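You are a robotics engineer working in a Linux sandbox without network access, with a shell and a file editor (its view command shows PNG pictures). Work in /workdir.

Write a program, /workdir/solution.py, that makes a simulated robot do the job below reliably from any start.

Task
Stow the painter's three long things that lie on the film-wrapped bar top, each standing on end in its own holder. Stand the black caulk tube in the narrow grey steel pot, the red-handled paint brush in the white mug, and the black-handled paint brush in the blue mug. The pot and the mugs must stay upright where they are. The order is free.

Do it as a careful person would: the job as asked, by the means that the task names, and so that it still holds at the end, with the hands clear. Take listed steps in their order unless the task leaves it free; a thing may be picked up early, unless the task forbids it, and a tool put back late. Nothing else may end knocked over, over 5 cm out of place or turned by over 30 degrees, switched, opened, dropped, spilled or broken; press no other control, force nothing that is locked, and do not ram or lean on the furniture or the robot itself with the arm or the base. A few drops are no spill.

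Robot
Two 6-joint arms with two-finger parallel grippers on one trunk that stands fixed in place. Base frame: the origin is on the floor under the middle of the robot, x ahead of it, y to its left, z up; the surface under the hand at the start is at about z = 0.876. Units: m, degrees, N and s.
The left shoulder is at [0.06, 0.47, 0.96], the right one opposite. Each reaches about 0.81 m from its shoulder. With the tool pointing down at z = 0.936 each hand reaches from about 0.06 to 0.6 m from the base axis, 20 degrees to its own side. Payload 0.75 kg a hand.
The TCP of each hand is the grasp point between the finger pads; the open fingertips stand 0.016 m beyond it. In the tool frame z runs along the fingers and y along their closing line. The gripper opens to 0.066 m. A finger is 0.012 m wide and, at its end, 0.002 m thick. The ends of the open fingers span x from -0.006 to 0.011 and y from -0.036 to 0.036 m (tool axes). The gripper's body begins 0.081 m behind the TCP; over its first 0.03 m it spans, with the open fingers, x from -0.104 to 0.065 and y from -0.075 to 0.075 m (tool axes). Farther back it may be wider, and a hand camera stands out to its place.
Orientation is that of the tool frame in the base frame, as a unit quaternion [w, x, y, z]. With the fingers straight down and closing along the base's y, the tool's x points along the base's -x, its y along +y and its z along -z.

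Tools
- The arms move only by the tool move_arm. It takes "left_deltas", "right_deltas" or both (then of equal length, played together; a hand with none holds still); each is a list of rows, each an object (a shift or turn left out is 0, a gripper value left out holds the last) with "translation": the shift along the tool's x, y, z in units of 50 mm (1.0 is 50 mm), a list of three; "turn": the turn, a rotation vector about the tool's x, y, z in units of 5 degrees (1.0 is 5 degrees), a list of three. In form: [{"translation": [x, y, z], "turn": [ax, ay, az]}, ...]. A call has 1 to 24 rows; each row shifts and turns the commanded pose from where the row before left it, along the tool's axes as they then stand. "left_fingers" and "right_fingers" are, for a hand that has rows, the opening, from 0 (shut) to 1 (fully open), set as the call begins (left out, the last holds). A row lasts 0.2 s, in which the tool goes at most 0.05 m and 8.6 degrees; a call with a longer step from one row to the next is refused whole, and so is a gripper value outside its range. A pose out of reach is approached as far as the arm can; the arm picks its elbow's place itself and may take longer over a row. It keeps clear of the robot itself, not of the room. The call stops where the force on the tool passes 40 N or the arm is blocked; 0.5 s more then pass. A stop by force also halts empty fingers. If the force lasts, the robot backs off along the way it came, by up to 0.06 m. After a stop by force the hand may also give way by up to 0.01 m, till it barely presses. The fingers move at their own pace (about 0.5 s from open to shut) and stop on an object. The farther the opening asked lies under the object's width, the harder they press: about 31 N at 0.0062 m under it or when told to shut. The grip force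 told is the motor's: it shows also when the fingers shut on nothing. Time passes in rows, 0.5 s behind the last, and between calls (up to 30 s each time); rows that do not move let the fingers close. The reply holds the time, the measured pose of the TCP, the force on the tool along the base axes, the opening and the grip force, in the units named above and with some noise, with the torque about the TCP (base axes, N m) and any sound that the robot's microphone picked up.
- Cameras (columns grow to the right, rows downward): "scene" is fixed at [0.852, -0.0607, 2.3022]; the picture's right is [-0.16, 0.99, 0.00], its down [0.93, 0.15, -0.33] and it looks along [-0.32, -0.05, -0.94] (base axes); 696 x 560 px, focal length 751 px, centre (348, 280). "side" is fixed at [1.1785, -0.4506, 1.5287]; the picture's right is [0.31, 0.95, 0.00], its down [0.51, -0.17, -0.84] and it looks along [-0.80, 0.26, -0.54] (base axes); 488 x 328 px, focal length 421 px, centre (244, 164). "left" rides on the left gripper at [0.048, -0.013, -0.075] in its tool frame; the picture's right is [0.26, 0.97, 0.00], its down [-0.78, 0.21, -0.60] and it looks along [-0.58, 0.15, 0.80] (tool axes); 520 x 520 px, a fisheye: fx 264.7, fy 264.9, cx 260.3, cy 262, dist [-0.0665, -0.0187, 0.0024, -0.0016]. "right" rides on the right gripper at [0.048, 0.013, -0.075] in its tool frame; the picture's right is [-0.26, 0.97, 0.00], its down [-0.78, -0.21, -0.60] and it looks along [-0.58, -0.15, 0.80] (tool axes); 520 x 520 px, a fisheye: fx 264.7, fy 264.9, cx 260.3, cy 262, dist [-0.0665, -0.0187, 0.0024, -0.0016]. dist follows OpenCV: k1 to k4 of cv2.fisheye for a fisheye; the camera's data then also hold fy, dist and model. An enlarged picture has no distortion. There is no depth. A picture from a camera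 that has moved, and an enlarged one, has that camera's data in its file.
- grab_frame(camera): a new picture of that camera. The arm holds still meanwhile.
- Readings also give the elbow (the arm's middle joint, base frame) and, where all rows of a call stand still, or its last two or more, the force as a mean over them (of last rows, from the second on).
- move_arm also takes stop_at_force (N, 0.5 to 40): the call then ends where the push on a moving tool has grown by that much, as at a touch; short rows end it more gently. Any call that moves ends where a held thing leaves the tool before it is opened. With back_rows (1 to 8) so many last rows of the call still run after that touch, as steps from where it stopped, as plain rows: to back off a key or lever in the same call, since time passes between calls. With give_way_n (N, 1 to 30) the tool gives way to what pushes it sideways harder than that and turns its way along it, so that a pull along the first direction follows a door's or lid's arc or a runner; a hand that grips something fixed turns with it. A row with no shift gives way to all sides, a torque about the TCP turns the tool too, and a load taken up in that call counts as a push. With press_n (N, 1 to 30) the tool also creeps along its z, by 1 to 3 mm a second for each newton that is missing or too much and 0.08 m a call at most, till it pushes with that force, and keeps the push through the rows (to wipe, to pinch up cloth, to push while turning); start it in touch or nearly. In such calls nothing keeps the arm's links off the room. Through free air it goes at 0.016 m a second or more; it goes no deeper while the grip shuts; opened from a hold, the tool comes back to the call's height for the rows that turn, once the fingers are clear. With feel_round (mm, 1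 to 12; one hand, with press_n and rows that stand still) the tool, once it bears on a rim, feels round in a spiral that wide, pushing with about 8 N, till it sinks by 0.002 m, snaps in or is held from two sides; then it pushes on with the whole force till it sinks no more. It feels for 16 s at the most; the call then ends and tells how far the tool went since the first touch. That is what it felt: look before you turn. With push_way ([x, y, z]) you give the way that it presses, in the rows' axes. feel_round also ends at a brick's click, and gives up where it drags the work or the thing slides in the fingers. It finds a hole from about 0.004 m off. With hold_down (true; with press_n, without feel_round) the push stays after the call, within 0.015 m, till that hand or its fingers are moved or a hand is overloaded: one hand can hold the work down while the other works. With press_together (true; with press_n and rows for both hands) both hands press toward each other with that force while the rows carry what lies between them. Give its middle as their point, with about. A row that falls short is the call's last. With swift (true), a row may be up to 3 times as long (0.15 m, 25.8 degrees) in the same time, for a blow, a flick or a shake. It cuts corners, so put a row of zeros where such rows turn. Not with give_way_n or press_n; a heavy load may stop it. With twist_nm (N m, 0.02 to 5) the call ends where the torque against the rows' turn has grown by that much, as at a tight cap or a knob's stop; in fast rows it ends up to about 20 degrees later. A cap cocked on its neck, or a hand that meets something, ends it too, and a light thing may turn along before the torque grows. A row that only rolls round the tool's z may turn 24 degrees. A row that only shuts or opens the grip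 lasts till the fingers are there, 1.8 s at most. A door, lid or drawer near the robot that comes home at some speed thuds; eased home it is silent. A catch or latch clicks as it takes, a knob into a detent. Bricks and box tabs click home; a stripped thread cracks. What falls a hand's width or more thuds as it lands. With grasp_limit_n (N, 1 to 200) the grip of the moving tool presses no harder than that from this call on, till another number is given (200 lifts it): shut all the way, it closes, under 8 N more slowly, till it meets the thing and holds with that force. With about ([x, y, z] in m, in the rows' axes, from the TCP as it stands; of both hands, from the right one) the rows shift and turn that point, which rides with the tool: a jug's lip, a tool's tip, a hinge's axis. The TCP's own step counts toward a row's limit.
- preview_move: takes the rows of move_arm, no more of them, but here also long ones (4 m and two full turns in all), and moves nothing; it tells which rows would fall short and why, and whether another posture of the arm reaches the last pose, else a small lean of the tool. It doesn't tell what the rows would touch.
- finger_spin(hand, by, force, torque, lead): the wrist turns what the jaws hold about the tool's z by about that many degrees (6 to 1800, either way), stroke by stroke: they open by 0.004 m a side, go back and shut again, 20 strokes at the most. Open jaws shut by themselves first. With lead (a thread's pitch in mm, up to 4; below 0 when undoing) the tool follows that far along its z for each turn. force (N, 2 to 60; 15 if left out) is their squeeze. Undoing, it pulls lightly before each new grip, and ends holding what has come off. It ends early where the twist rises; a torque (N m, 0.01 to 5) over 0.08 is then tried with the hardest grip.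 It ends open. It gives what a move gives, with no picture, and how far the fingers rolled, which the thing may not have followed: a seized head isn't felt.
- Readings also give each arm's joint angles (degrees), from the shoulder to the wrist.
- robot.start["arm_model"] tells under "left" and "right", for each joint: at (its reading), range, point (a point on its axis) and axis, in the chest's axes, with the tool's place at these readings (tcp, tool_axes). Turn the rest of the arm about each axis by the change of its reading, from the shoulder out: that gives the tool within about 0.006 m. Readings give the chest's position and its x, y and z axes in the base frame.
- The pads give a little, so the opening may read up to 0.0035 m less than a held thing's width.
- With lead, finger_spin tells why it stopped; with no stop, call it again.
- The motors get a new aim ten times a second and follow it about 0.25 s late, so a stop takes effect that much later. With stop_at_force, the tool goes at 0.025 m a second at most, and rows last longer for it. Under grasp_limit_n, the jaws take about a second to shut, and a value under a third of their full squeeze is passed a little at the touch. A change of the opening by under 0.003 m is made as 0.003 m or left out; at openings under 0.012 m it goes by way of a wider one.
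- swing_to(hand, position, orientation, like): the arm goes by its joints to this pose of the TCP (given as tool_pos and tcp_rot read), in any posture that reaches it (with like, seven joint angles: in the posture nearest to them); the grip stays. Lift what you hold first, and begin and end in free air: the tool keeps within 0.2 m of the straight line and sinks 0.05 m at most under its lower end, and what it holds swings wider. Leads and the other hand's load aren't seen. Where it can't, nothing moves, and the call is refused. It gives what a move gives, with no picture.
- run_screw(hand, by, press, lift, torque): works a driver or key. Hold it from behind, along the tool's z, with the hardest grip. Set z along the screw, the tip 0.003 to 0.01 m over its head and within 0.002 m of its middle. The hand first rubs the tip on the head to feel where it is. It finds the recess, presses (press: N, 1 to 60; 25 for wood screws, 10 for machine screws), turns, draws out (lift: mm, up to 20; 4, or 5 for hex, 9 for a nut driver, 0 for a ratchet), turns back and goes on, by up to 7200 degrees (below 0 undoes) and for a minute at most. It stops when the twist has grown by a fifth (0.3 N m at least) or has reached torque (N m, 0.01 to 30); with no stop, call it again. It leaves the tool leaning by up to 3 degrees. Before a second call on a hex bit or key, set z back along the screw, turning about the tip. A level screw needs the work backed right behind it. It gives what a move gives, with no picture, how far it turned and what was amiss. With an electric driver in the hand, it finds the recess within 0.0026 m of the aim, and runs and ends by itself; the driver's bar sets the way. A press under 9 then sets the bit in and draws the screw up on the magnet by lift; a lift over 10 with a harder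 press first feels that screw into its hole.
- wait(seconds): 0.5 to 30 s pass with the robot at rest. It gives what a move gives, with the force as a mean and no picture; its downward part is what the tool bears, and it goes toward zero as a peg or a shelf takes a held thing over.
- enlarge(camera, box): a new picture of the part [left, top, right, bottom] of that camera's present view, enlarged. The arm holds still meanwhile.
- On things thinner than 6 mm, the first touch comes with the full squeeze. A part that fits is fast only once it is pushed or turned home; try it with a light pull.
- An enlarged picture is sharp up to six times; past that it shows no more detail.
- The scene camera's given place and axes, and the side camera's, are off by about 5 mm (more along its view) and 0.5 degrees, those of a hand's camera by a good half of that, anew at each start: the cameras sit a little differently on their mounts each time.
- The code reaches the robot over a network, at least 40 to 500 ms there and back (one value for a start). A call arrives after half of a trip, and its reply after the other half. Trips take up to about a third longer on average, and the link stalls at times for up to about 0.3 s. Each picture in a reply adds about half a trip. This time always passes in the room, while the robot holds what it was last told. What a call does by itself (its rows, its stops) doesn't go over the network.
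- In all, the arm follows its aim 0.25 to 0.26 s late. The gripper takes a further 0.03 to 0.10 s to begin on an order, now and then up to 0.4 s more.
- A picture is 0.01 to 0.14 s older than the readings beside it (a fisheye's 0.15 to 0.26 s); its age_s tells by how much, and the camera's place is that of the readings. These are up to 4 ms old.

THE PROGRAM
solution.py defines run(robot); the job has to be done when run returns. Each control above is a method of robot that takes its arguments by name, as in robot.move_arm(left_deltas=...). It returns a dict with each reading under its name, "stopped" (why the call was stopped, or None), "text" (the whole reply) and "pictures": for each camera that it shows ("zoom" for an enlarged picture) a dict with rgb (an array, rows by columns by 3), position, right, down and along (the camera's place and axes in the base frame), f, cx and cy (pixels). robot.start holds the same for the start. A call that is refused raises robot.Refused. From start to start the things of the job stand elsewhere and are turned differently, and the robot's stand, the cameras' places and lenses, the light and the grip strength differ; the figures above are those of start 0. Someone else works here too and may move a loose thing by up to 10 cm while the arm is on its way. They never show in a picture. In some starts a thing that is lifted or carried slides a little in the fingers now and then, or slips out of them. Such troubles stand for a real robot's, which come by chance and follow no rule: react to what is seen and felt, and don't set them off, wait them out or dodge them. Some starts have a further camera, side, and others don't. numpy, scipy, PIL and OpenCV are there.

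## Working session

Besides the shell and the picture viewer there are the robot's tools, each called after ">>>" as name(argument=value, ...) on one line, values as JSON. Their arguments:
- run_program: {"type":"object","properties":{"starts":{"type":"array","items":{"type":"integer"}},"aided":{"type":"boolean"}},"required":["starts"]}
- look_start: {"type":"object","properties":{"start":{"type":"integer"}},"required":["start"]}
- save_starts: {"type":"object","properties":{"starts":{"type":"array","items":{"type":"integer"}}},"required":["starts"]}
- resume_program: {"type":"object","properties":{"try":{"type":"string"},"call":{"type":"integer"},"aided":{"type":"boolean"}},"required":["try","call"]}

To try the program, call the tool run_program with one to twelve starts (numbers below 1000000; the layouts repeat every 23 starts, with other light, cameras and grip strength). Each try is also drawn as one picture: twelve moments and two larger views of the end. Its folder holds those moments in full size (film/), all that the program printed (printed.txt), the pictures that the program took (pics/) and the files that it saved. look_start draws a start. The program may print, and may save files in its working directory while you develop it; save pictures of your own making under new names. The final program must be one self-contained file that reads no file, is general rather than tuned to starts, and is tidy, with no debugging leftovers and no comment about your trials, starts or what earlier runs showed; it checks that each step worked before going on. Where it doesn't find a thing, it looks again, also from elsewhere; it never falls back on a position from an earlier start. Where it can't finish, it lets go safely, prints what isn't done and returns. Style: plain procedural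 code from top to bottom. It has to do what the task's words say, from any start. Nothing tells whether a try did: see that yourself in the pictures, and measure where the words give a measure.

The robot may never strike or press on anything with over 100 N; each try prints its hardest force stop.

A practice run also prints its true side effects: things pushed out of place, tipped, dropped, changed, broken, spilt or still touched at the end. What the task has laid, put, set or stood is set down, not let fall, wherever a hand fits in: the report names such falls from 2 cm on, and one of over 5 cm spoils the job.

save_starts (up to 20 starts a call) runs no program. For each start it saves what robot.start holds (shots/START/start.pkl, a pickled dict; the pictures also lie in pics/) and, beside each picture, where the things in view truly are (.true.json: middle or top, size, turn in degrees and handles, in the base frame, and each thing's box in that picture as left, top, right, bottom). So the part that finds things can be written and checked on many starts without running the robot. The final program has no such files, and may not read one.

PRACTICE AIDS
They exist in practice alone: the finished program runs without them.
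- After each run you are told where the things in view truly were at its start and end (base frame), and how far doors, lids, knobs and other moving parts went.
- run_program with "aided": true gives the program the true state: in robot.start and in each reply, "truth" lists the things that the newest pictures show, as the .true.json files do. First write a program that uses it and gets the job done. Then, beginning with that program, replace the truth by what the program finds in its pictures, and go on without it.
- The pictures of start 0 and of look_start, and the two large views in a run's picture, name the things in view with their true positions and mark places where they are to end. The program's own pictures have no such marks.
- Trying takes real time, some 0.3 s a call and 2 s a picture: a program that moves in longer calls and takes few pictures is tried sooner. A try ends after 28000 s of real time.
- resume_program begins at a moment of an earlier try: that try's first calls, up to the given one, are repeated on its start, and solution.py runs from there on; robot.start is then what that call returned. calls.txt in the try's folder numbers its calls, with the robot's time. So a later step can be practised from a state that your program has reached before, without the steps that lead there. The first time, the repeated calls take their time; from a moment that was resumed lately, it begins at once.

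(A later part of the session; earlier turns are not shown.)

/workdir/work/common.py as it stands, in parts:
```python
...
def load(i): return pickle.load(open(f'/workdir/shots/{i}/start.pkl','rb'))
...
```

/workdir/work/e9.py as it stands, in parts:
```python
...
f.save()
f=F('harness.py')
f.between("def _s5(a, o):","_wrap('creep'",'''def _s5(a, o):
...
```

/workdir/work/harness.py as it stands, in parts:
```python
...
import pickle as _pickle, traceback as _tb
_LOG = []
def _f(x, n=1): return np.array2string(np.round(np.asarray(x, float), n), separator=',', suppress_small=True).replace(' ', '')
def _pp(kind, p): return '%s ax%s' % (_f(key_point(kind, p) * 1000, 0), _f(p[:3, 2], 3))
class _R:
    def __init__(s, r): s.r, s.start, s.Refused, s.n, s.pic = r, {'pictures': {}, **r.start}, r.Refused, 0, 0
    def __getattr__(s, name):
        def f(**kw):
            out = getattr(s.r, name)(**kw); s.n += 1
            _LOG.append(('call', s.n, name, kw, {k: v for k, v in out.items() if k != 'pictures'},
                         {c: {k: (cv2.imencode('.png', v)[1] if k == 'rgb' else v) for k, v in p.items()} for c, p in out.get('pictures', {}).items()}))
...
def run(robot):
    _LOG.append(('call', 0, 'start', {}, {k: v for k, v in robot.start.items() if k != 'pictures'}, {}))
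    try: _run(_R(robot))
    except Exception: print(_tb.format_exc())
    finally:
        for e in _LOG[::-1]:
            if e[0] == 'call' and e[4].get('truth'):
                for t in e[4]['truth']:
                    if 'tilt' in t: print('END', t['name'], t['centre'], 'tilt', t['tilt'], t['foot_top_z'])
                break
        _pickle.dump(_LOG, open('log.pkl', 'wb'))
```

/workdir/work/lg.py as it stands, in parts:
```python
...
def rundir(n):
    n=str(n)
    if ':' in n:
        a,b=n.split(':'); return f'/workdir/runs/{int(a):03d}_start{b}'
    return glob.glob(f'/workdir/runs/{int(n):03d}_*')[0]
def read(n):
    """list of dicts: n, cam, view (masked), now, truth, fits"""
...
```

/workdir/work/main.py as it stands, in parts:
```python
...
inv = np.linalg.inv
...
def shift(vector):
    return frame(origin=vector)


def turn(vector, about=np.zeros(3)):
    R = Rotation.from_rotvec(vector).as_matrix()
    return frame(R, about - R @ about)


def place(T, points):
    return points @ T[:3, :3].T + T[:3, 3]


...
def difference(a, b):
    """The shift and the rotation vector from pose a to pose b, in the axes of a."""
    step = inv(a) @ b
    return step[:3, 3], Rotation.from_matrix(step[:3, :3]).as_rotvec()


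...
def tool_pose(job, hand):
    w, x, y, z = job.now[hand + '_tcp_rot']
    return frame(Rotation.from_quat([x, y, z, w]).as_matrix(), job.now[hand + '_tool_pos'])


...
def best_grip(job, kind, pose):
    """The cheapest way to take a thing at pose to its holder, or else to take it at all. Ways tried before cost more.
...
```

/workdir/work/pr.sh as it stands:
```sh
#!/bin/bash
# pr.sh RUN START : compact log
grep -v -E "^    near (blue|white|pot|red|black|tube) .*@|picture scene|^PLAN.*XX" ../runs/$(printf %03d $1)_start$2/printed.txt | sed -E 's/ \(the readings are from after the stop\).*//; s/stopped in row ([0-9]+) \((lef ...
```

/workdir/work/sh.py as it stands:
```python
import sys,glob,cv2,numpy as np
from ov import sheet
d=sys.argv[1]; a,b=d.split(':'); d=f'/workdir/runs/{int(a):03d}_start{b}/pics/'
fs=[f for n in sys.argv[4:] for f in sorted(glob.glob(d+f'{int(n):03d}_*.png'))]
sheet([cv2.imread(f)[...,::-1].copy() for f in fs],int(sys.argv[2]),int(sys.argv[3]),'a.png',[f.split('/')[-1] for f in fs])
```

View /workdir/work/a.png

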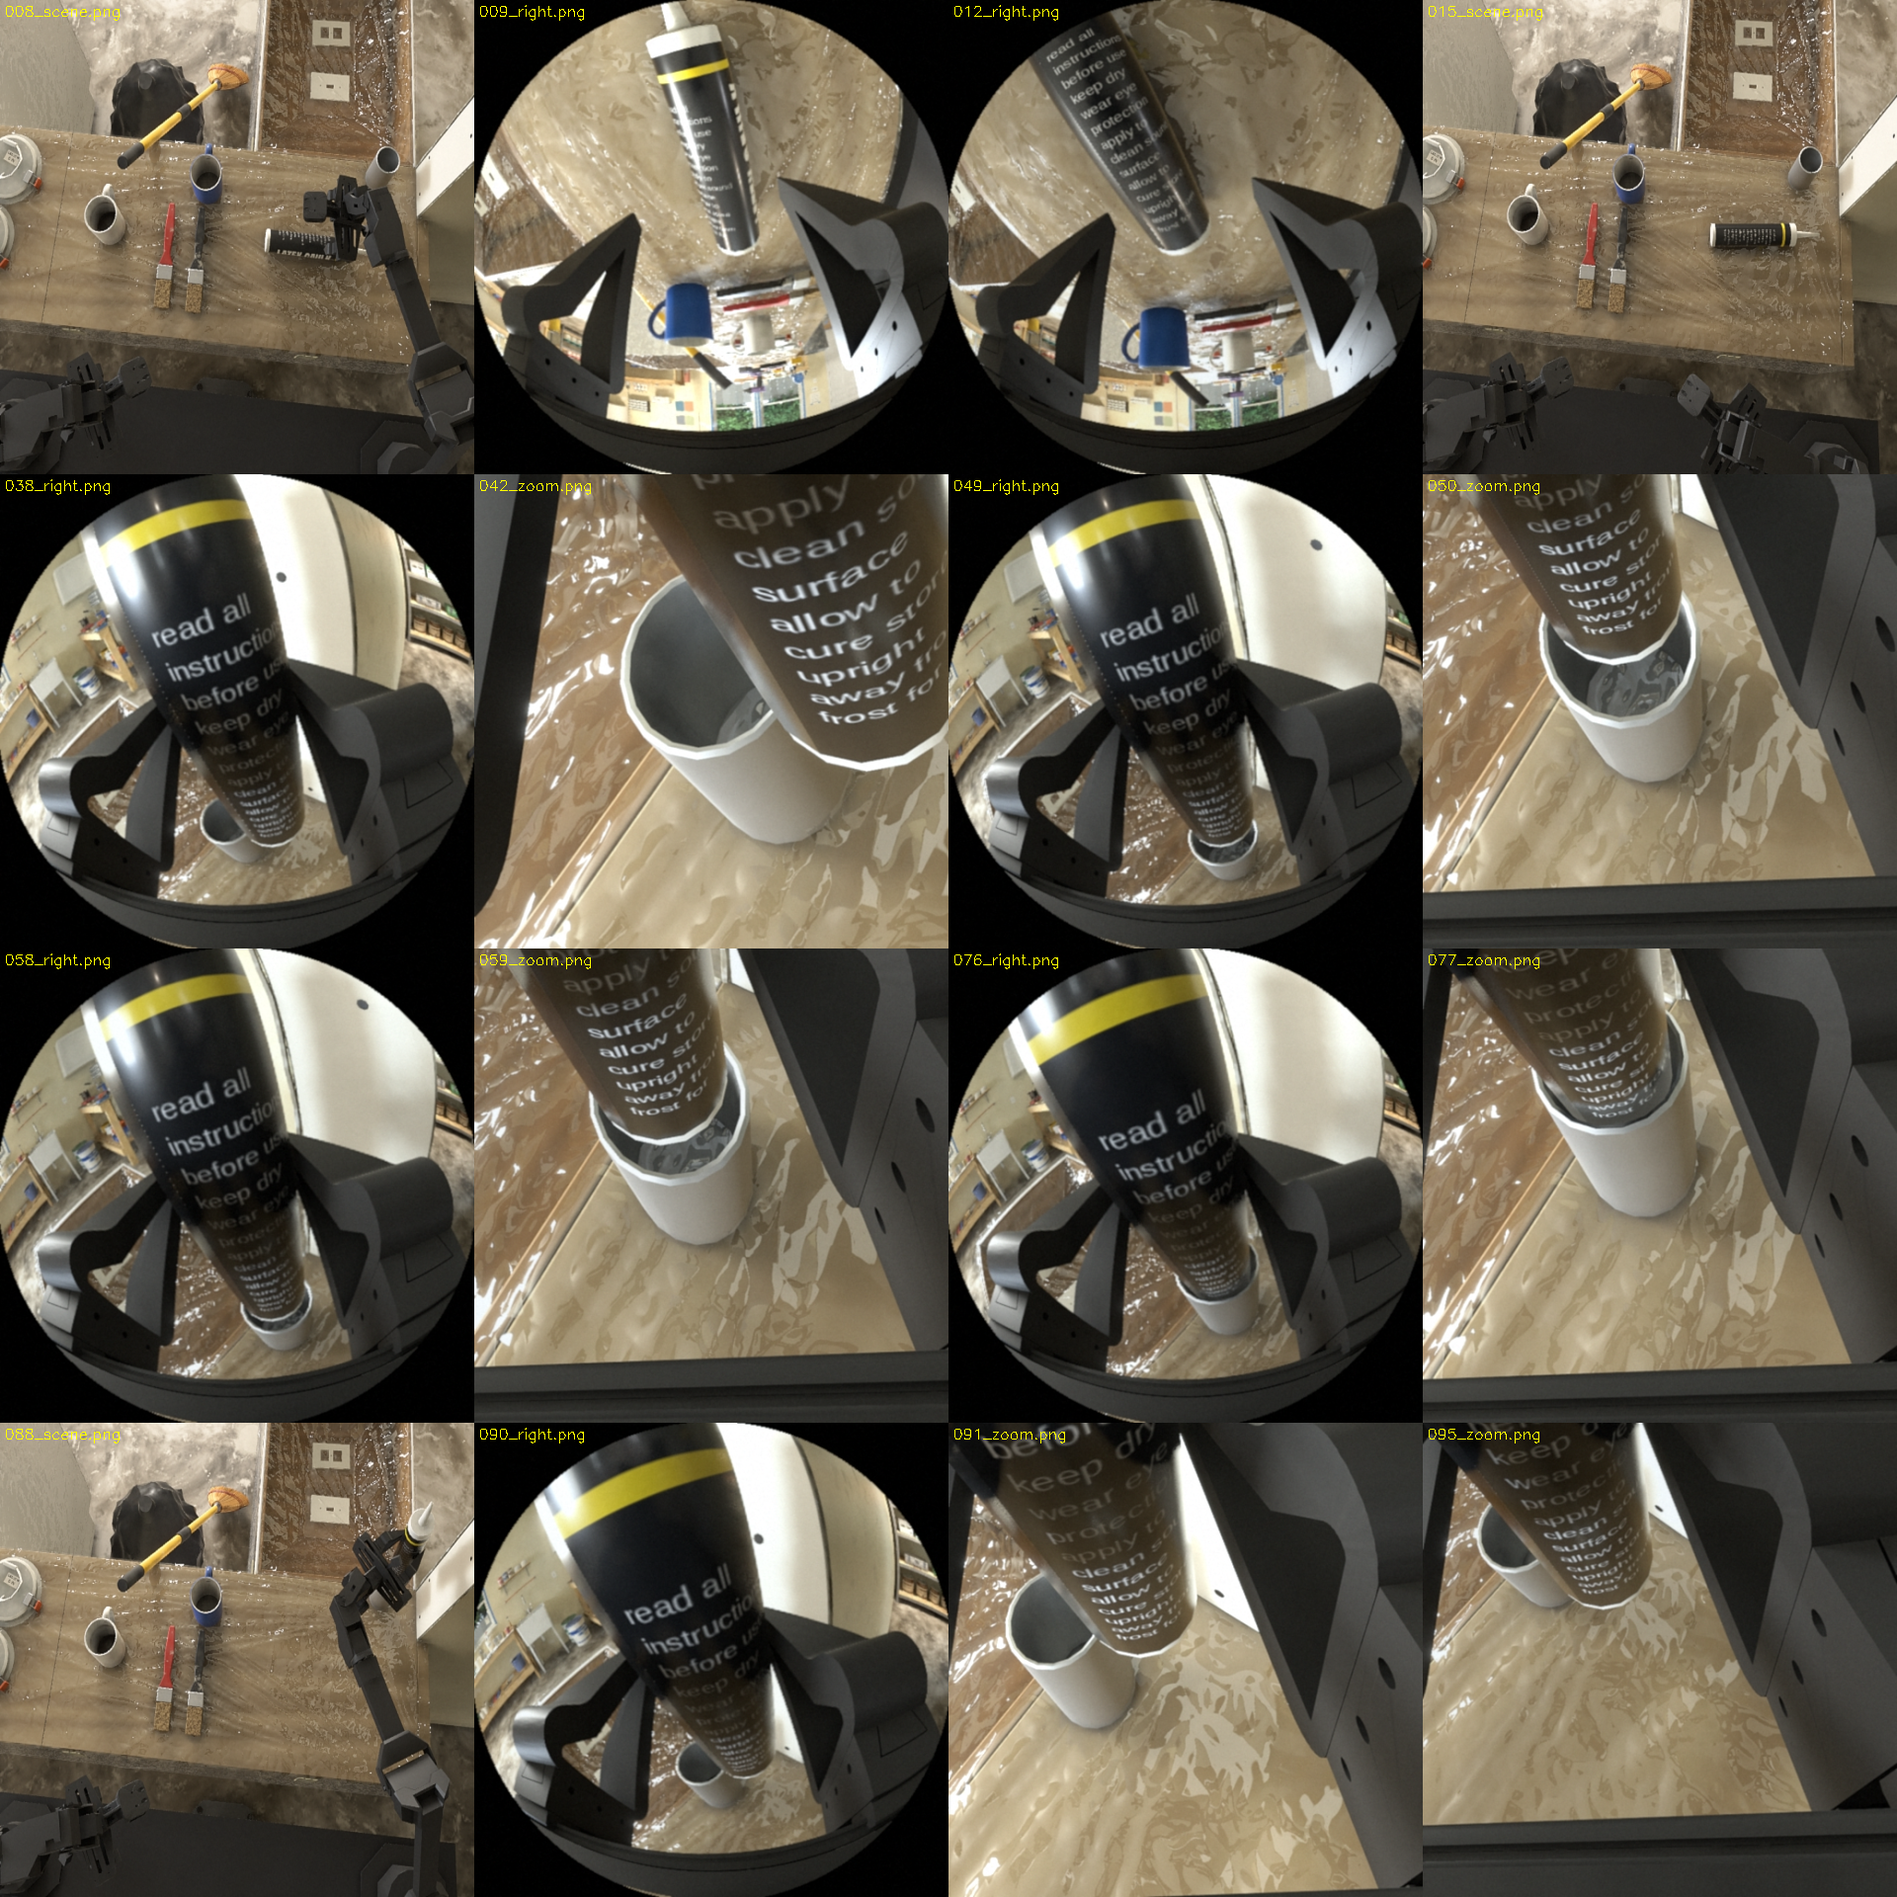

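```bash
cd /workdir/runs; grep -c "tube did not go" 025_*/printed.txt 021_*/printed.txt | grep -v ":0"; for s in 200 202 206 209; do echo == $s; ls 026_start$s/pics | grep png | grep -v "^000" | head -48 | sed 's/.png//' | tr '\n' ' '; echo; done; sed -n 55,90p 026_start209/calls.txt | tr '\n' '|'
```

```text
025_start112/printed.txt:1
025_start119/printed.txt:1
025_start21/printed.txt:1
== 200
004_scene 007_scene 008_right 011_right 015_scene 019_scene 020_right 023_right 026_right 037_scene 043_right 044_zoom 045_scene 046_right 049_right 051_zoom 056_right 057_zoom 061_scene 065_right 066_zoom 067_scene 068_right 071_right 072_zoom 080_right 081_zoom 086_right 087_zoom 103_right 104_zoom 111_right 112_zoom 133_right 136_scene 138_scene 139_left 142_left 144_left 154_scene 159_left 160_scene 161_left 163_left 164_zoom 166_left 167_zoom 174_left 
== 202
004_scene 007_scene 008_right 014_right 017_right 028_scene 032_right 033_zoom 034_scene 035_right 036_zoom 041_right 042_zoom 046_right 047_zoom 080_scene 085_right 086_zoom 087_scene 088_right 089_zoom 094_right 095_zoom 098_right 099_zoom 112_right 113_zoom 120_right 121_zoom 142_right 146_scene 149_scene 150_left 153_left 155_left 169_scene 174_left 175_scene 176_left 177_zoom 180_left 181_zoom 185_left 186_zoom 208_left 211_scene 214_scene 215_left 
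== 206
004_scene 007_scene 008_right 011_right 014_scene 017_scene 018_right 020_right 022_right 033_scene 037_right 038_zoom 039_scene 040_right 041_zoom 051_right 052_zoom 059_right 060_zoom 077_scene 079_right 080_zoom 081_scene 082_right 083_zoom 093_right 094_zoom 100_right 101_zoom 109_right 110_zoom 117_right 118_zoom 131_right 134_scene 136_scene 137_left 140_left 142_left 158_scene 163_left 164_scene 165_left 166_zoom 169_left 170_zoom 175_left 176_zoom 
== 209
005_scene 008_scene 009_right 012_right 015_scene 018_scene 019_right 021_right 023_right 034_scene 038_right 039_zoom 040_scene 041_right 042_zoom 049_right 050_zoom 058_right 059_zoom 076_right 077_zoom 088_scene 090_right 091_zoom 092_scene 094_right 095_zoom 096_scene 097_right 099_right 100_zoom 109_right 110_zoom 121_right 122_zoom 133_right 134_zoom 141_right 142_zoom 160_right 163_scene 165_scene 166_left 168_left 170_left 180_scene 185_left 186_scene 
55 81.6 s move_arm|56 82.6 s move_arm|57 83.6 s move_arm|58 84.6 s move_arm|59 85.6 s move_arm|60 86.7 s move_arm|61 87.7 s move_arm|62 88.7 s move_arm|63 89.7 s move_arm|64 89.8 s grab_frame|65 90.0 s enlarge|66 91.3 s move_arm|67 92.5 s move_arm|68 93.8 s move_arm|69 95.0 s move_arm|70 96.2 s move_arm|71 97.4 s move_arm|72 98.6 s move_arm|73 99.8 s move_arm|74 100.0 s grab_frame|75 103.3 s move_arm|76 103.4 s grab_frame|77 103.7 s enlarge|78 103.9 s grab_frame|79 107.6 s move_arm|80 107.7 s grab_frame|81 108.0 s enlarge|82 108.2 s grab_frame|83 108.8 s grab_frame|84 110.6 s move_arm|85 110.7 s grab_frame|86 110.8 s enlarge|87 114.6 s move_arm|88 115.8 s move_arm|89 117.0 s move_arm|90 118.2 s move_arm|
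```

```bash
cd /workdir/work; python3 sh.py 26:202 4 400 36 41 42 46 47 85 86 89; cp a.png b.png;  python3 sh.py 26:206 4 400 41 51 52 59 60 79 80 83; cp a.png c.png; python3 sh.py 26:200 4 400 43 51 56 57; python3 -c "
import cv2,numpy as np
cv2.imwrite('a.png',np.vstack([cv2.imread(f) for f in ('b.png','c.png','a.png')]))"; for s in 112 119 21; do echo == $s; ./pr.sh 25 $s | grep -B14 "tube did not go" | grep -v picture; done
```

```text
== 112
    CREEP short 0.1 Fz 6 z 905.6
    EASE z 905.6 Fz 6
  #38 t68 right rows 4 {'right_fingers': 0} pos [473.,-206.7,905.1] F [-4.,-2.,5.] w 0.0445  
    ring 0.77    foot 0.83    held tube True 0.49/0.45 tcp in thing [-3.3,-0.3,117.3] tilt -0.0 side 0.1 foot [494.3,-324.9,1023.] ax [0.039,-0.082,0.996]
    near pot 0.80 [566.,-330.,967.] ax[0.042,-0.018,0.999]
    near pot 0.80 [566.,-331.,966.] ax[0.033,-0.015,0.999]
    CREEP short -3.0 Fz -1 z 1109.7
    in_place (0.09799999999999999, 0.2) True n 15 median 1.21 mm
    SIGHT 0.69 holder [566.,-332.,968.] ax[0.034,-0.016,0.999] moved [-0.9,-0.3,-0.1] foot in holder [-0.1,-0.7,124.7] ax [0.003,-0.002,1.]
    in_place (-0.001, 0.011) False n 15 median 2.47 mm
    CREEP short -0.8 Fz -10 z 1126.0
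Setback: the caulk tube did not go into the steel pot.
== 119
    near pot 0.74 [547.,-247.,983.] ax[0.049,-0.023,0.999]
    near pot 0.73 [548.,-247.,978.] ax[0.005,0.014,1.]
    CREEP short -1.6 Fz 1 z 1127.8
    in_place (0.09799999999999999, 0.2) True n 20 median 0.65 mm
    SIGHT 0.66 holder [545.,-243.,978.] ax[0.003,0.01,1.] moved [-3.4,3.9,-1.1] foot in holder [4.6,-4.3,128.7] ax [0.007,0.012,1.]
    in_place (-0.001, 0.011) True n 15 median 0.59 mm
    CREEP short -5.7 Fz -7 z 1105.4
    in_place (0.09799999999999999, 0.2) False n 20 median 0.96 mm
    SIGHT 0.63 holder [546.,-243.,978.] ax[0.001,0.011,1.] moved [0.7,-0.5,0.4] foot in holder [-1.,-0.2,105.9] ax [0.001,0.003,1.]
    in_place (-0.001, 0.011) True n 15 median 0.64 mm
    CREEP short 1.5 Fz -12 z 1137.7
Setback: the caulk tube did not go into the steel pot.
== 21
    CREEP short -0.7 Fz 6 z 905.0
    EASE z 905.0 Fz 6
  #20 t35 right rows 4 {'right_fingers': 0} pos [495.4,-121.5,904.7] F [-2.,-1.,5.] w 0.0447  
    ring 0.85    foot 0.84    held tube True 0.42/0.36 tcp in thing [-3.2,2.3,117.4] tilt 9.4 side 0.4 foot [527.4,-319.,1033.3] ax [0.04,-0.119,0.992]
    near pot 0.67 [595.,-316.,976.] ax[-0.008,-0.091,0.996]
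    near pot 0.74 [597.,-316.,970.] ax[-0.004,-0.084,0.996]
    CREEP short 0.2 Fz 2 z 1117.0
    in_place (0.09799999999999999, 0.2) True n 18 median 0.73 mm
    SIGHT 0.39 holder [597.,-316.,970.] ax[-0.005,-0.082,0.997] moved [0.6,3.7,-0.1] foot in holder [-1.2,-3.2,131.] ax [0.004,-0.001,1.]
    in_place (-0.001, 0.011) False n 14 median 2.49 mm
    CREEP short -2.9 Fz -11 z 1129.3
Setback: the caulk tube did not go into the steel pot.
```

View /workdir/work/a.png

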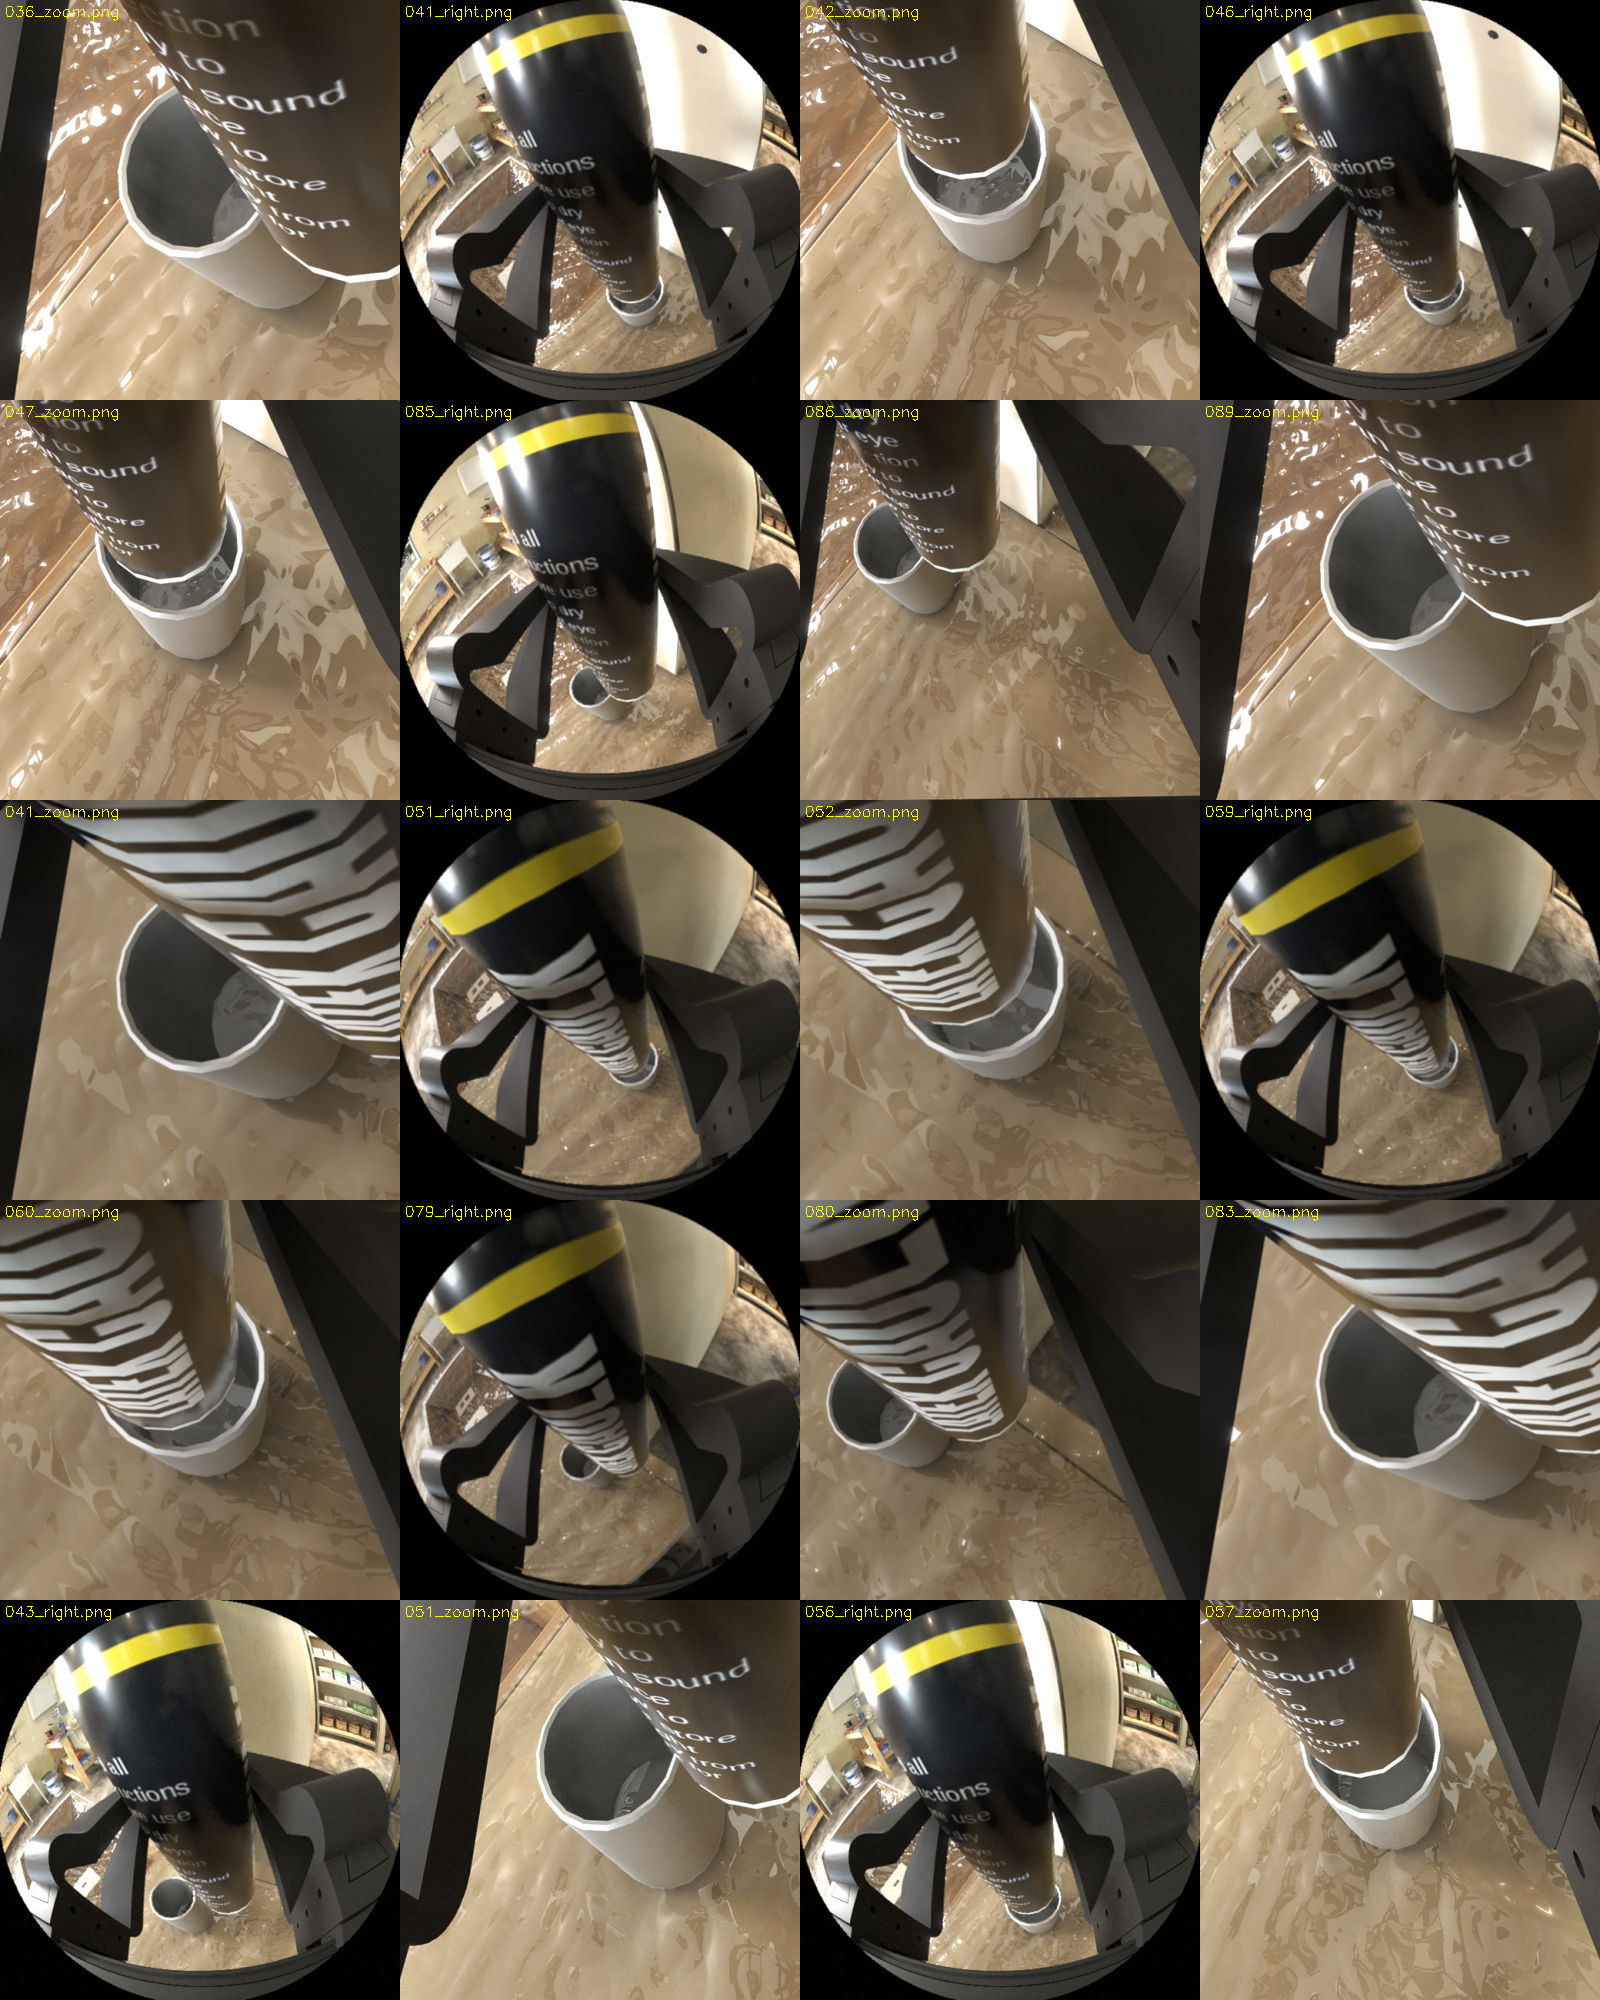

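```bash
cd /workdir/work; cat > u2.py <<'E'
from lg import *
def pose_of(now,h):
    return tool_pose(SimpleNamespace(now=now),h)
def seqs(run):
    L=pickle.load(open(rundir(run)+'/log.pkl','rb')); now={}; grip=None; out=[]; cur=[]; on=False
    for i,e in enumerate(L):
        if e[0]=='held' and e[1]=='tube' and e[2]>0:
            h='right' if now['right_width']<0.06 else 'left'; grip=inv(e[3])@pose_of(now,h); on=True
        if e[0]!='call': continue
        prev=now; now={**now,**e[4]}
        if not on: continue
        if e[2]=='move_arm' and h+'_deltas' in e[3]:
            if h+'_fingers' in e[3]: on=False; out.append(cur); cur=[]; continue
            T=pose_of(prev,h); G=T.copy()
            for r in e[3][h+'_deltas']: G=G@shift(np.array(r['translation'])*0.05)@turn(np.radians(np.array(r.get('turn',[0,0,0]))*5))
            N=pose_of(now,h); tip=inv(grip)[:3,3]
            cur.append((e[1],(place(G,tip)-place(T,tip))*1000,(place(N,tip)-place(T,tip))*1000,(place(G,tip)-place(N,tip))*1000,np.degrees(np.linalg.norm(difference(N,G)[1])),now[h+'_force'],place(N,tip)[2]*1000,np.array(now[h+'_joint angles'])))
        elif e[2]=='enlarge' and cur: out.append(cur); cur=[]
    return out
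if __name__=='__main__':
  for run in sys.argv[2:]:
    S=seqs(run); print(run,[len(s) for s in S],'max aside',[round(max([np.hypot(*m[3][:2]) for m in s[1:]] or [0]),1) for s in S])
    if sys.argv[1]=='v':
        for s in S:
            for m in s: print('  #%d cmd %s got %s miss %s rot %.1f F %s z %.0f'%(m[0],np.round(m[1],1),np.round(m[2],1),np.round(m[3][:2],1),m[4],np.round(m[5]),m[6]), np.delete(m[7],2))
            print()
E
python3 u2.py n 27:209 27:200 27:202 27:206 25:112 25:21 25:9 25:108 25:6 25:113 25:114 25:115 25:116 25:117 25:118 25:119; python3 u2.py v 27:209
```

```text
27:209 [4, 2, 9, 5, 12, 13] max aside [np.float64(1.7), np.float64(0.6), np.float64(1.1), np.float64(1.2), np.float64(4.6), np.float64(5.7)]
27:200 [3, 12, 7, 4, 12, 10] max aside [np.float64(3.1), np.float64(1.9), np.float64(1.0), np.float64(2.0), np.float64(4.0), np.float64(7.4)]
27:202 [4, 4, 9, 5, 12, 14] max aside [np.float64(2.0), np.float64(1.5), np.float64(1.9), np.float64(0.8), np.float64(4.6), np.float64(7.8)]
27:206 [9, 4, 7, 4, 8, 13] max aside [np.float64(3.3), np.float64(1.1), np.float64(1.7), np.float64(0.9), np.float64(3.2), np.float64(4.9)]
25:112 [5, 4, 6, 5, 5, 5, 9, 11] max aside [np.float64(2.4), np.float64(4.2), np.float64(1.5), np.float64(1.7), np.float64(1.7), np.float64(1.1), np.float64(3.4), np.float64(6.8)]
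25:21 [8, 3, 7, 6, 6, 5, 10, 15] max aside [np.float64(2.0), np.float64(2.2), np.float64(1.7), np.float64(1.4), np.float64(1.6), np.float64(1.0), np.float64(6.4), np.float64(7.3)]
25:9 [4, 1, 10, 5, 13, 11] max aside [np.float64(2.1), 0, np.float64(0.7), np.float64(1.5), np.float64(5.8), np.float64(4.8)]
25:108 [3, 4, 7, 5, 12, 11] max aside [np.float64(2.7), np.float64(0.8), np.float64(0.9), np.float64(2.0), np.float64(4.4), np.float64(6.8)]
25:6 [3, 2, 9, 6, 15, 13] max aside [np.float64(1.6), np.float64(1.2), np.float64(2.1), np.float64(1.2), np.float64(5.2), np.float64(9.0)]
25:113 [5, 7, 6, 5, 10, 13] max aside [np.float64(1.7), np.float64(1.4), np.float64(1.1), np.float64(1.3), np.float64(3.2), np.float64(6.9)]
25:114 [4, 6, 6, 4, 8, 12] max aside [np.float64(2.1), np.float64(0.8), np.float64(1.3), np.float64(1.1), np.float64(6.6), np.float64(6.2)]
25:115 [1, 5, 4, 6, 5, 9, 14] max aside [0, np.float64(2.1), np.float64(1.5), np.float64(0.9), np.float64(1.7), np.float64(5.0), np.float64(8.4)]
25:116 [3, 3, 8, 5, 11, 16] max aside [np.float64(2.6), np.float64(1.2), np.float64(1.1), np.float64(3.0), np.float64(5.0), np.float64(11.9)]
25:117 [1, 4, 2, 3, 7, 11, 13] max aside [0, np.float64(1.4), np.float64(0.6), np.float64(1.5), np.float64(2.9), np.float64(4.7), np.float64(4.6)]
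25:118 [5, 5, 6, 5, 8, 15] max aside [np.float64(4.0), np.float64(2.0), np.float64(1.4), np.float64(1.0), np.float64(4.3), np.float64(11.9)]
25:119 [5, 4, 4, 6, 7, 7, 4, 12, 12] max aside [np.float64(1.8), np.float64(1.4), np.float64(2.5), np.float64(1.9), np.float64(1.4), np.float64(1.2), np.float64(0.8), np.float64(3.6), np.float64(8.5)]
27:209 [4, 2, 9, 5, 12, 13] max aside [np.float64(1.7), np.float64(0.6), np.float64(1.1), np.float64(1.2), np.float64(4.6), np.float64(5.7)]
  #31 cmd [62.7  8.6 -0. ] got [64.   7.7  0.5] miss [-1.3  0.9] rot 0.1 F [-26. -10. -11.] z 1027 [  23.7   37.7   47.   -75.1   73.6 -100.7]
  #32 cmd [-1.3  0.9 -8. ] got [ 0.3  0.3 -7.4] miss [-1.6  0.6] rot 0.1 F [6. 4. 3.] z 1020 [ 23.6  37.7  48.3 -75.3  73.4 -99.2]
  #33 cmd [-1.6  0.6 -8. ] got [ -0.9  -0.4 -11.6] miss [-0.7  1. ] rot 0.4 F [10.  4.  3.] z 1008 [ 23.7  37.6  50.6 -75.9  73.1 -97.2]
  #34 cmd [-0.7  1.  -8. ] got [ -0.8   0.5 -10.4] miss [0.1 0.5] rot 0.5 F [11.  5.  2.] z 998 [ 23.7  37.5  52.7 -76.5  72.8 -95.2]

  #37 cmd [-1.2  3.2 -0. ] got [-0.3  2.8 -5.8] miss [-0.9  0.3] rot 0.6 F [14.  5. -0.] z 992 [ 24.1  37.5  54.1 -77.2  72.4 -93.8]
  #38 cmd [-0.9  0.3 -4.8] got [ -0.5  -0.  -11.7] miss [-0.4  0.4] rot 0.6 F [10.  4. -6.] z 980 [ 24.1  37.4  56.4 -77.7  71.8 -91.7]

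  #41 cmd [-0.5  0.5 -4.8] got [-0.3  0.9 -4.4] miss [-0.2 -0.4] rot 0.0 F [10.  4. -7.] z 976 [ 24.2  37.3  57.5 -78.2  71.9 -90.1]
  #42 cmd [-0.2 -0.4 -4.8] got [-0.2  0.5 -2.3] miss [-0.1 -0.9] rot 0.5 F [20.  9. -1.] z 974 [ 24.2  37.3  58.  -78.4  71.8 -89.2]
  #43 cmd [-0.1 -0.9 -4.8] got [-0.6 -1.  -4.5] miss [0.5 0.1] rot 0.3 F [ 6.  3. -6.] z 969 [ 24.3  37.2  59.  -78.9  71.5 -88.6]
  #44 cmd [ 0.5  0.1 -4.8] got [0.2 0.6 0.1] miss [ 0.4 -0.5] rot 0.3 F [12.  6. -2.] z 969 [ 24.2  37.2  59.  -78.9  71.5 -88.3]
  #45 cmd [ 0.4 -0.5 -4.8] got [ 0.5  0.4 -1.4] miss [-0.1 -0.9] rot 0.7 F [11.  6. -0.] z 968 [ 24.2  37.2  59.3 -78.9  71.5 -87.6]
  #46 cmd [-0.1 -0.9 -4.8] got [-0.1 -0.4 -0.5] miss [-0.1 -0.5] rot 0.6 F [ 4.  3. -0.] z 967 [ 24.2  37.2  59.4 -79.   71.4 -87.5]
  #47 cmd [-0.1 -0.5 -4.8] got [-0.5 -1.5 -1.4] miss [0.5 1. ] rot 0.2 F [-6. -2. -2.] z 966 [ 24.2  37.4  59.4 -79.1  71.5 -88. ]
  #48 cmd [ 0.5  1.  -4.8] got [ 0.7  0.6 -3.3] miss [-0.2  0.4] rot 0.1 F [-1. -0. -0.] z 963 [ 24.2  37.7  59.4 -79.1  71.4 -87.7]
  #49 cmd [-0.2  0.4 -4.8] got [ 0.5  0.4 -4.4] miss [-0.7 -0. ] rot 0.3 F [0. 0. 1.] z 958 [ 24.1  38.   59.6 -79.1  71.4 -87. ]

  #52 cmd [-2.6 -0.1 -8. ] got [-2.1 -1.3 -9.7] miss [-0.4  1.2] rot 0.5 F [3. 3. 1.] z 949 [ 24.1  38.   61.5 -79.7  71.2 -85.2]
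  #53 cmd [-0.4  1.2 -8. ] got [ 0.4  0.3 -7.3] miss [-0.8  0.8] rot 0.4 F [4. 1. 1.] z 941 [ 24.2  37.9  63.3 -80.9  70.5 -83.2]
  #54 cmd [-0.8  0.8 -8. ] got [-1.2  1.  -6.5] miss [ 0.4 -0.2] rot 0.4 F [4. 2. 1.] z 935 [ 24.3  38.   64.4 -81.1  70.3 -82. ]
  #55 cmd [ 0.4 -0.2 -8. ] got [-0.   0.3 -8.7] miss [ 0.4 -0.4] rot 0.4 F [-4. -1. -1.] z 926 [ 24.3  38.8  64.4 -81.   70.3 -81.8]
  #56 cmd [ 0.4 -0.4 -5.3] got [ 0.3  0.4 -3.9] miss [ 0.  -0.8] rot 0.2 F [1. 1. 1.] z 922 [ 24.3  39.   64.9 -81.4  70.3 -80.5]

  #59 cmd [  0.1  -1.5 -12. ] got [  0.3  -1.2 -12.2] miss [-0.2 -0.3] rot 0.2 F [2. 2. 1.] z 910 [ 24.3  39.9  65.9 -82.3  70.3 -78.5]
  #60 cmd [ -0.2  -0.3 -12. ] got [ -0.4  -0.5 -12.4] miss [0.2 0.2] rot 0.2 F [-2.  0.  1.] z 898 [ 24.3  40.6  67.  -82.9  70.1 -76.7]
  #61 cmd [  0.2   0.2 -12. ] got [  0.3   0.4 -10.7] miss [-0.1 -0.2] rot 0.1 F [3. 3. 1.] z 887 [ 24.2  41.4  67.7 -83.4  69.6 -75.2]
  #62 cmd [ -0.1  -0.2 -12. ] got [ 0.2 -1.6 -9.1] miss [-0.3  1.4] rot 0.5 F [3. 3. 2.] z 878 [ 24.2  41.9  68.7 -84.4  69.4 -73.7]
  #63 cmd [ -0.3   1.4 -12. ] got [ 2.5 -0.8 -0.2] miss [-2.8  2.2] rot 1.1 F [-3.  0.  7.] z 878 [ 24.2  42.2  68.8 -85.2  69.4 -72.8]
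  #64 cmd [ -2.8   2.2 -12. ] got [ 1.1 -0.3 -0.2] miss [-3.8  2.5] rot 1.5 F [-6. -2. 12.] z 877 [ 24.2  42.3  68.8 -85.6  69.7 -71.9]
  #65 cmd [ 0.  -0.   3.7] got [0.1 0.1 0. ] miss [-0.1 -0.1] rot 0.0 F [-12.  -4.  11.] z 877 [ 24.2  42.4  68.7 -85.6  69.7 -71.9]
  #66 cmd [0. 0. 3.] got [ 0.   0.1 -0.1] miss [ 0.  -0.1] rot 0.0 F [-13.  -5.   9.] z 877 [ 24.2  42.4  68.7 -85.6  69.7 -72. ]
  #67 cmd [ 0. -0.  3.] got [-0.2  0.4 -0. ] miss [ 0.2 -0.4] rot 0.2 F [-12.  -5.   6.] z 877 [ 24.2  42.4  68.6 -85.3  69.7 -72.2]
  #68 cmd [0. 0. 3.] got [-0.4  0.4 -0. ] miss [ 0.4 -0.4] rot 0.3 F [-11.  -5.   6.] z 877 [ 24.2  42.4  68.5 -85.1  69.7 -72.3]
  #69 cmd [ 0. -0.  3.] got [-0.2  0.4 -0. ] miss [ 0.2 -0.4] rot 0.2 F [-10.  -4.   5.] z 877 [ 24.2  42.4  68.3 -84.9  69.8 -72.6]
  #70 cmd [-0. -0.  3.] got [-0.4  0.4 -0. ] miss [ 0.4 -0.4] rot 0.3 F [-11.  -6.   3.] z 877 [ 24.2  42.4  68.1 -84.4  69.8 -72.9]

  #78 cmd [528.8 597.4 -22.8] got [524.4 590.9 -29.8] miss [4.3 6.5] rot 0.7 F [-14.  17.  -8.] z 850 [51.8 31.4 53.3 -3.6 92.4 51.4]
  #81 cmd [ 11.1  26.1 -45.5] got [ 14.9  25.  -39.2] miss [-3.8  1. ] rot 0.5 F [-2.  3.  4.] z 811 [50.5 34.1 57.8 -3.9 84.7 52.7]
  #82 cmd [-3.8  1.  -6.3] got [ -3.6   6.8 -14.1] miss [-0.3 -5.7] rot 0.5 F [ 1. -1.  1.] z 797 [50.5 34.1 59.9 -4.  83.4 53. ]
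  #83 cmd [-0.3 -5.7  7.7] got [-2.8 -0.7 -0.2] miss [ 2.5 -5. ] rot 0.7 F [ 2. -2.  1.] z 797 [50.8 34.1 59.3 -4.  84.2 53.1]
  #85 cmd [  3.8 -11.6 -21.5] got [  5.3 -10.   -7.2] miss [-1.5 -1.6] rot 0.9 F [ 3. -3.  7.] z 790 [50.8 34.1 62.7 -4.  79.3 53.3]
  #86 cmd [ -1.5  -1.6 -14.3] got [ -1.5  -0.9 -12.3] miss [ 0.  -0.8] rot 0.4 F [ 3. -2.  6.] z 778 [50.8 34.4 63.9 -4.  78.4 53.1]
  #88 cmd [ 1.7 -4.2 -9.5] got [  0.2  -4.  -14.3] miss [ 1.4 -0.2] rot 0.2 F [ 3. -3.  6.] z 763 [50.8 35.2 64.2 -4.  77.6 52.8]
  #89 cmd [ 1.4 -0.2 -5.5] got [ 1.6 -3.  -1.5] miss [-0.2  2.8] rot 0.1 F [ 1. -2.  5.] z 762 [50.8 35.5 64.6 -4.  76.7 52.8]
  #90 cmd [-0.2  2.8 -8.5] got [ 0.3 -1.4 -8.2] miss [-0.5  4.2] rot 0.3 F [ 2. -3.  6.] z 754 [50.8 35.8 65.7 -4.  75.3 52.8]
  #91 cmd [-0.5  4.2 -8.5] got [ 0.   0.  -6.8] miss [-0.5  4.2] rot 0.3 F [ 2. -3.  9.] z 747 [50.8 36.2 66.4 -4.1 74.3 52.8]
  #92 cmd [-0.5  4.2 -8.5] got [1.  4.4 7.9] miss [-1.5 -0.3] rot 0.6 F [  7. -11.  20.] z 755 [50.9 35.9 67.  -4.5 73.6 53.4]
  #93 cmd [0.  0.  4.1] got [0.2 0.  1.6] miss [-0.2 -0. ] rot 0.1 F [-1. -0. 12.] z 756 [51.  35.9 67.  -4.5 73.6 53.4]
  #94 cmd [0. 0. 3.] got [-0.4  0.2 -1.5] miss [ 0.4 -0.2] rot 0.1 F [-10.  10.   3.] z 755 [51.  35.9 67.  -4.5 73.7 53.4]
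```

```bash
cd /workdir/work; python3 - <<'E'
s=open('harness.py').read()
s=s.replace("_LOG = []\n","""_LOG = []
_DEV = []
_print = print
def print(*a, end='\\n'):
    line = ' '.join(map(str, a))
    _DEV.append(line + end)
    if line.startswith(('Setback', 'NOT', 'Traceback')): _print(line)
""",1)
s=s.replace("        _pickle.dump(_LOG, open('log.pkl', 'wb'))","        _pickle.dump(_LOG, open('log.pkl', 'wb')); open('dev.txt', 'w').write(''.join(_DEV))")
open('harness.py','w').write(s)
open('only_tube.py','w').write('''
_ft = find_things
def find_things(job):
    first = not job.tried['red']
    for k in ('red', 'black'): job.tried[k] = [None] * 99
    if job.stowed: return
    _ft(job)
    if first and int(job.now['time_s'] * 10) % 2 and not job.missing:
        job.tried['tube'].append(best_grip(job, 'tube', job.poses['tube'])[1:3])
_p2 = _print
def _print(line):
    if not line.startswith('NOT done: the') or 'tube' in line: _p2(line)
''')
E
sed -i 's#/printed.txt#/dev.txt#' pr.sh; cat main.py harness.py only_tube.py > ../solution.py
```

```text
(no output)
```

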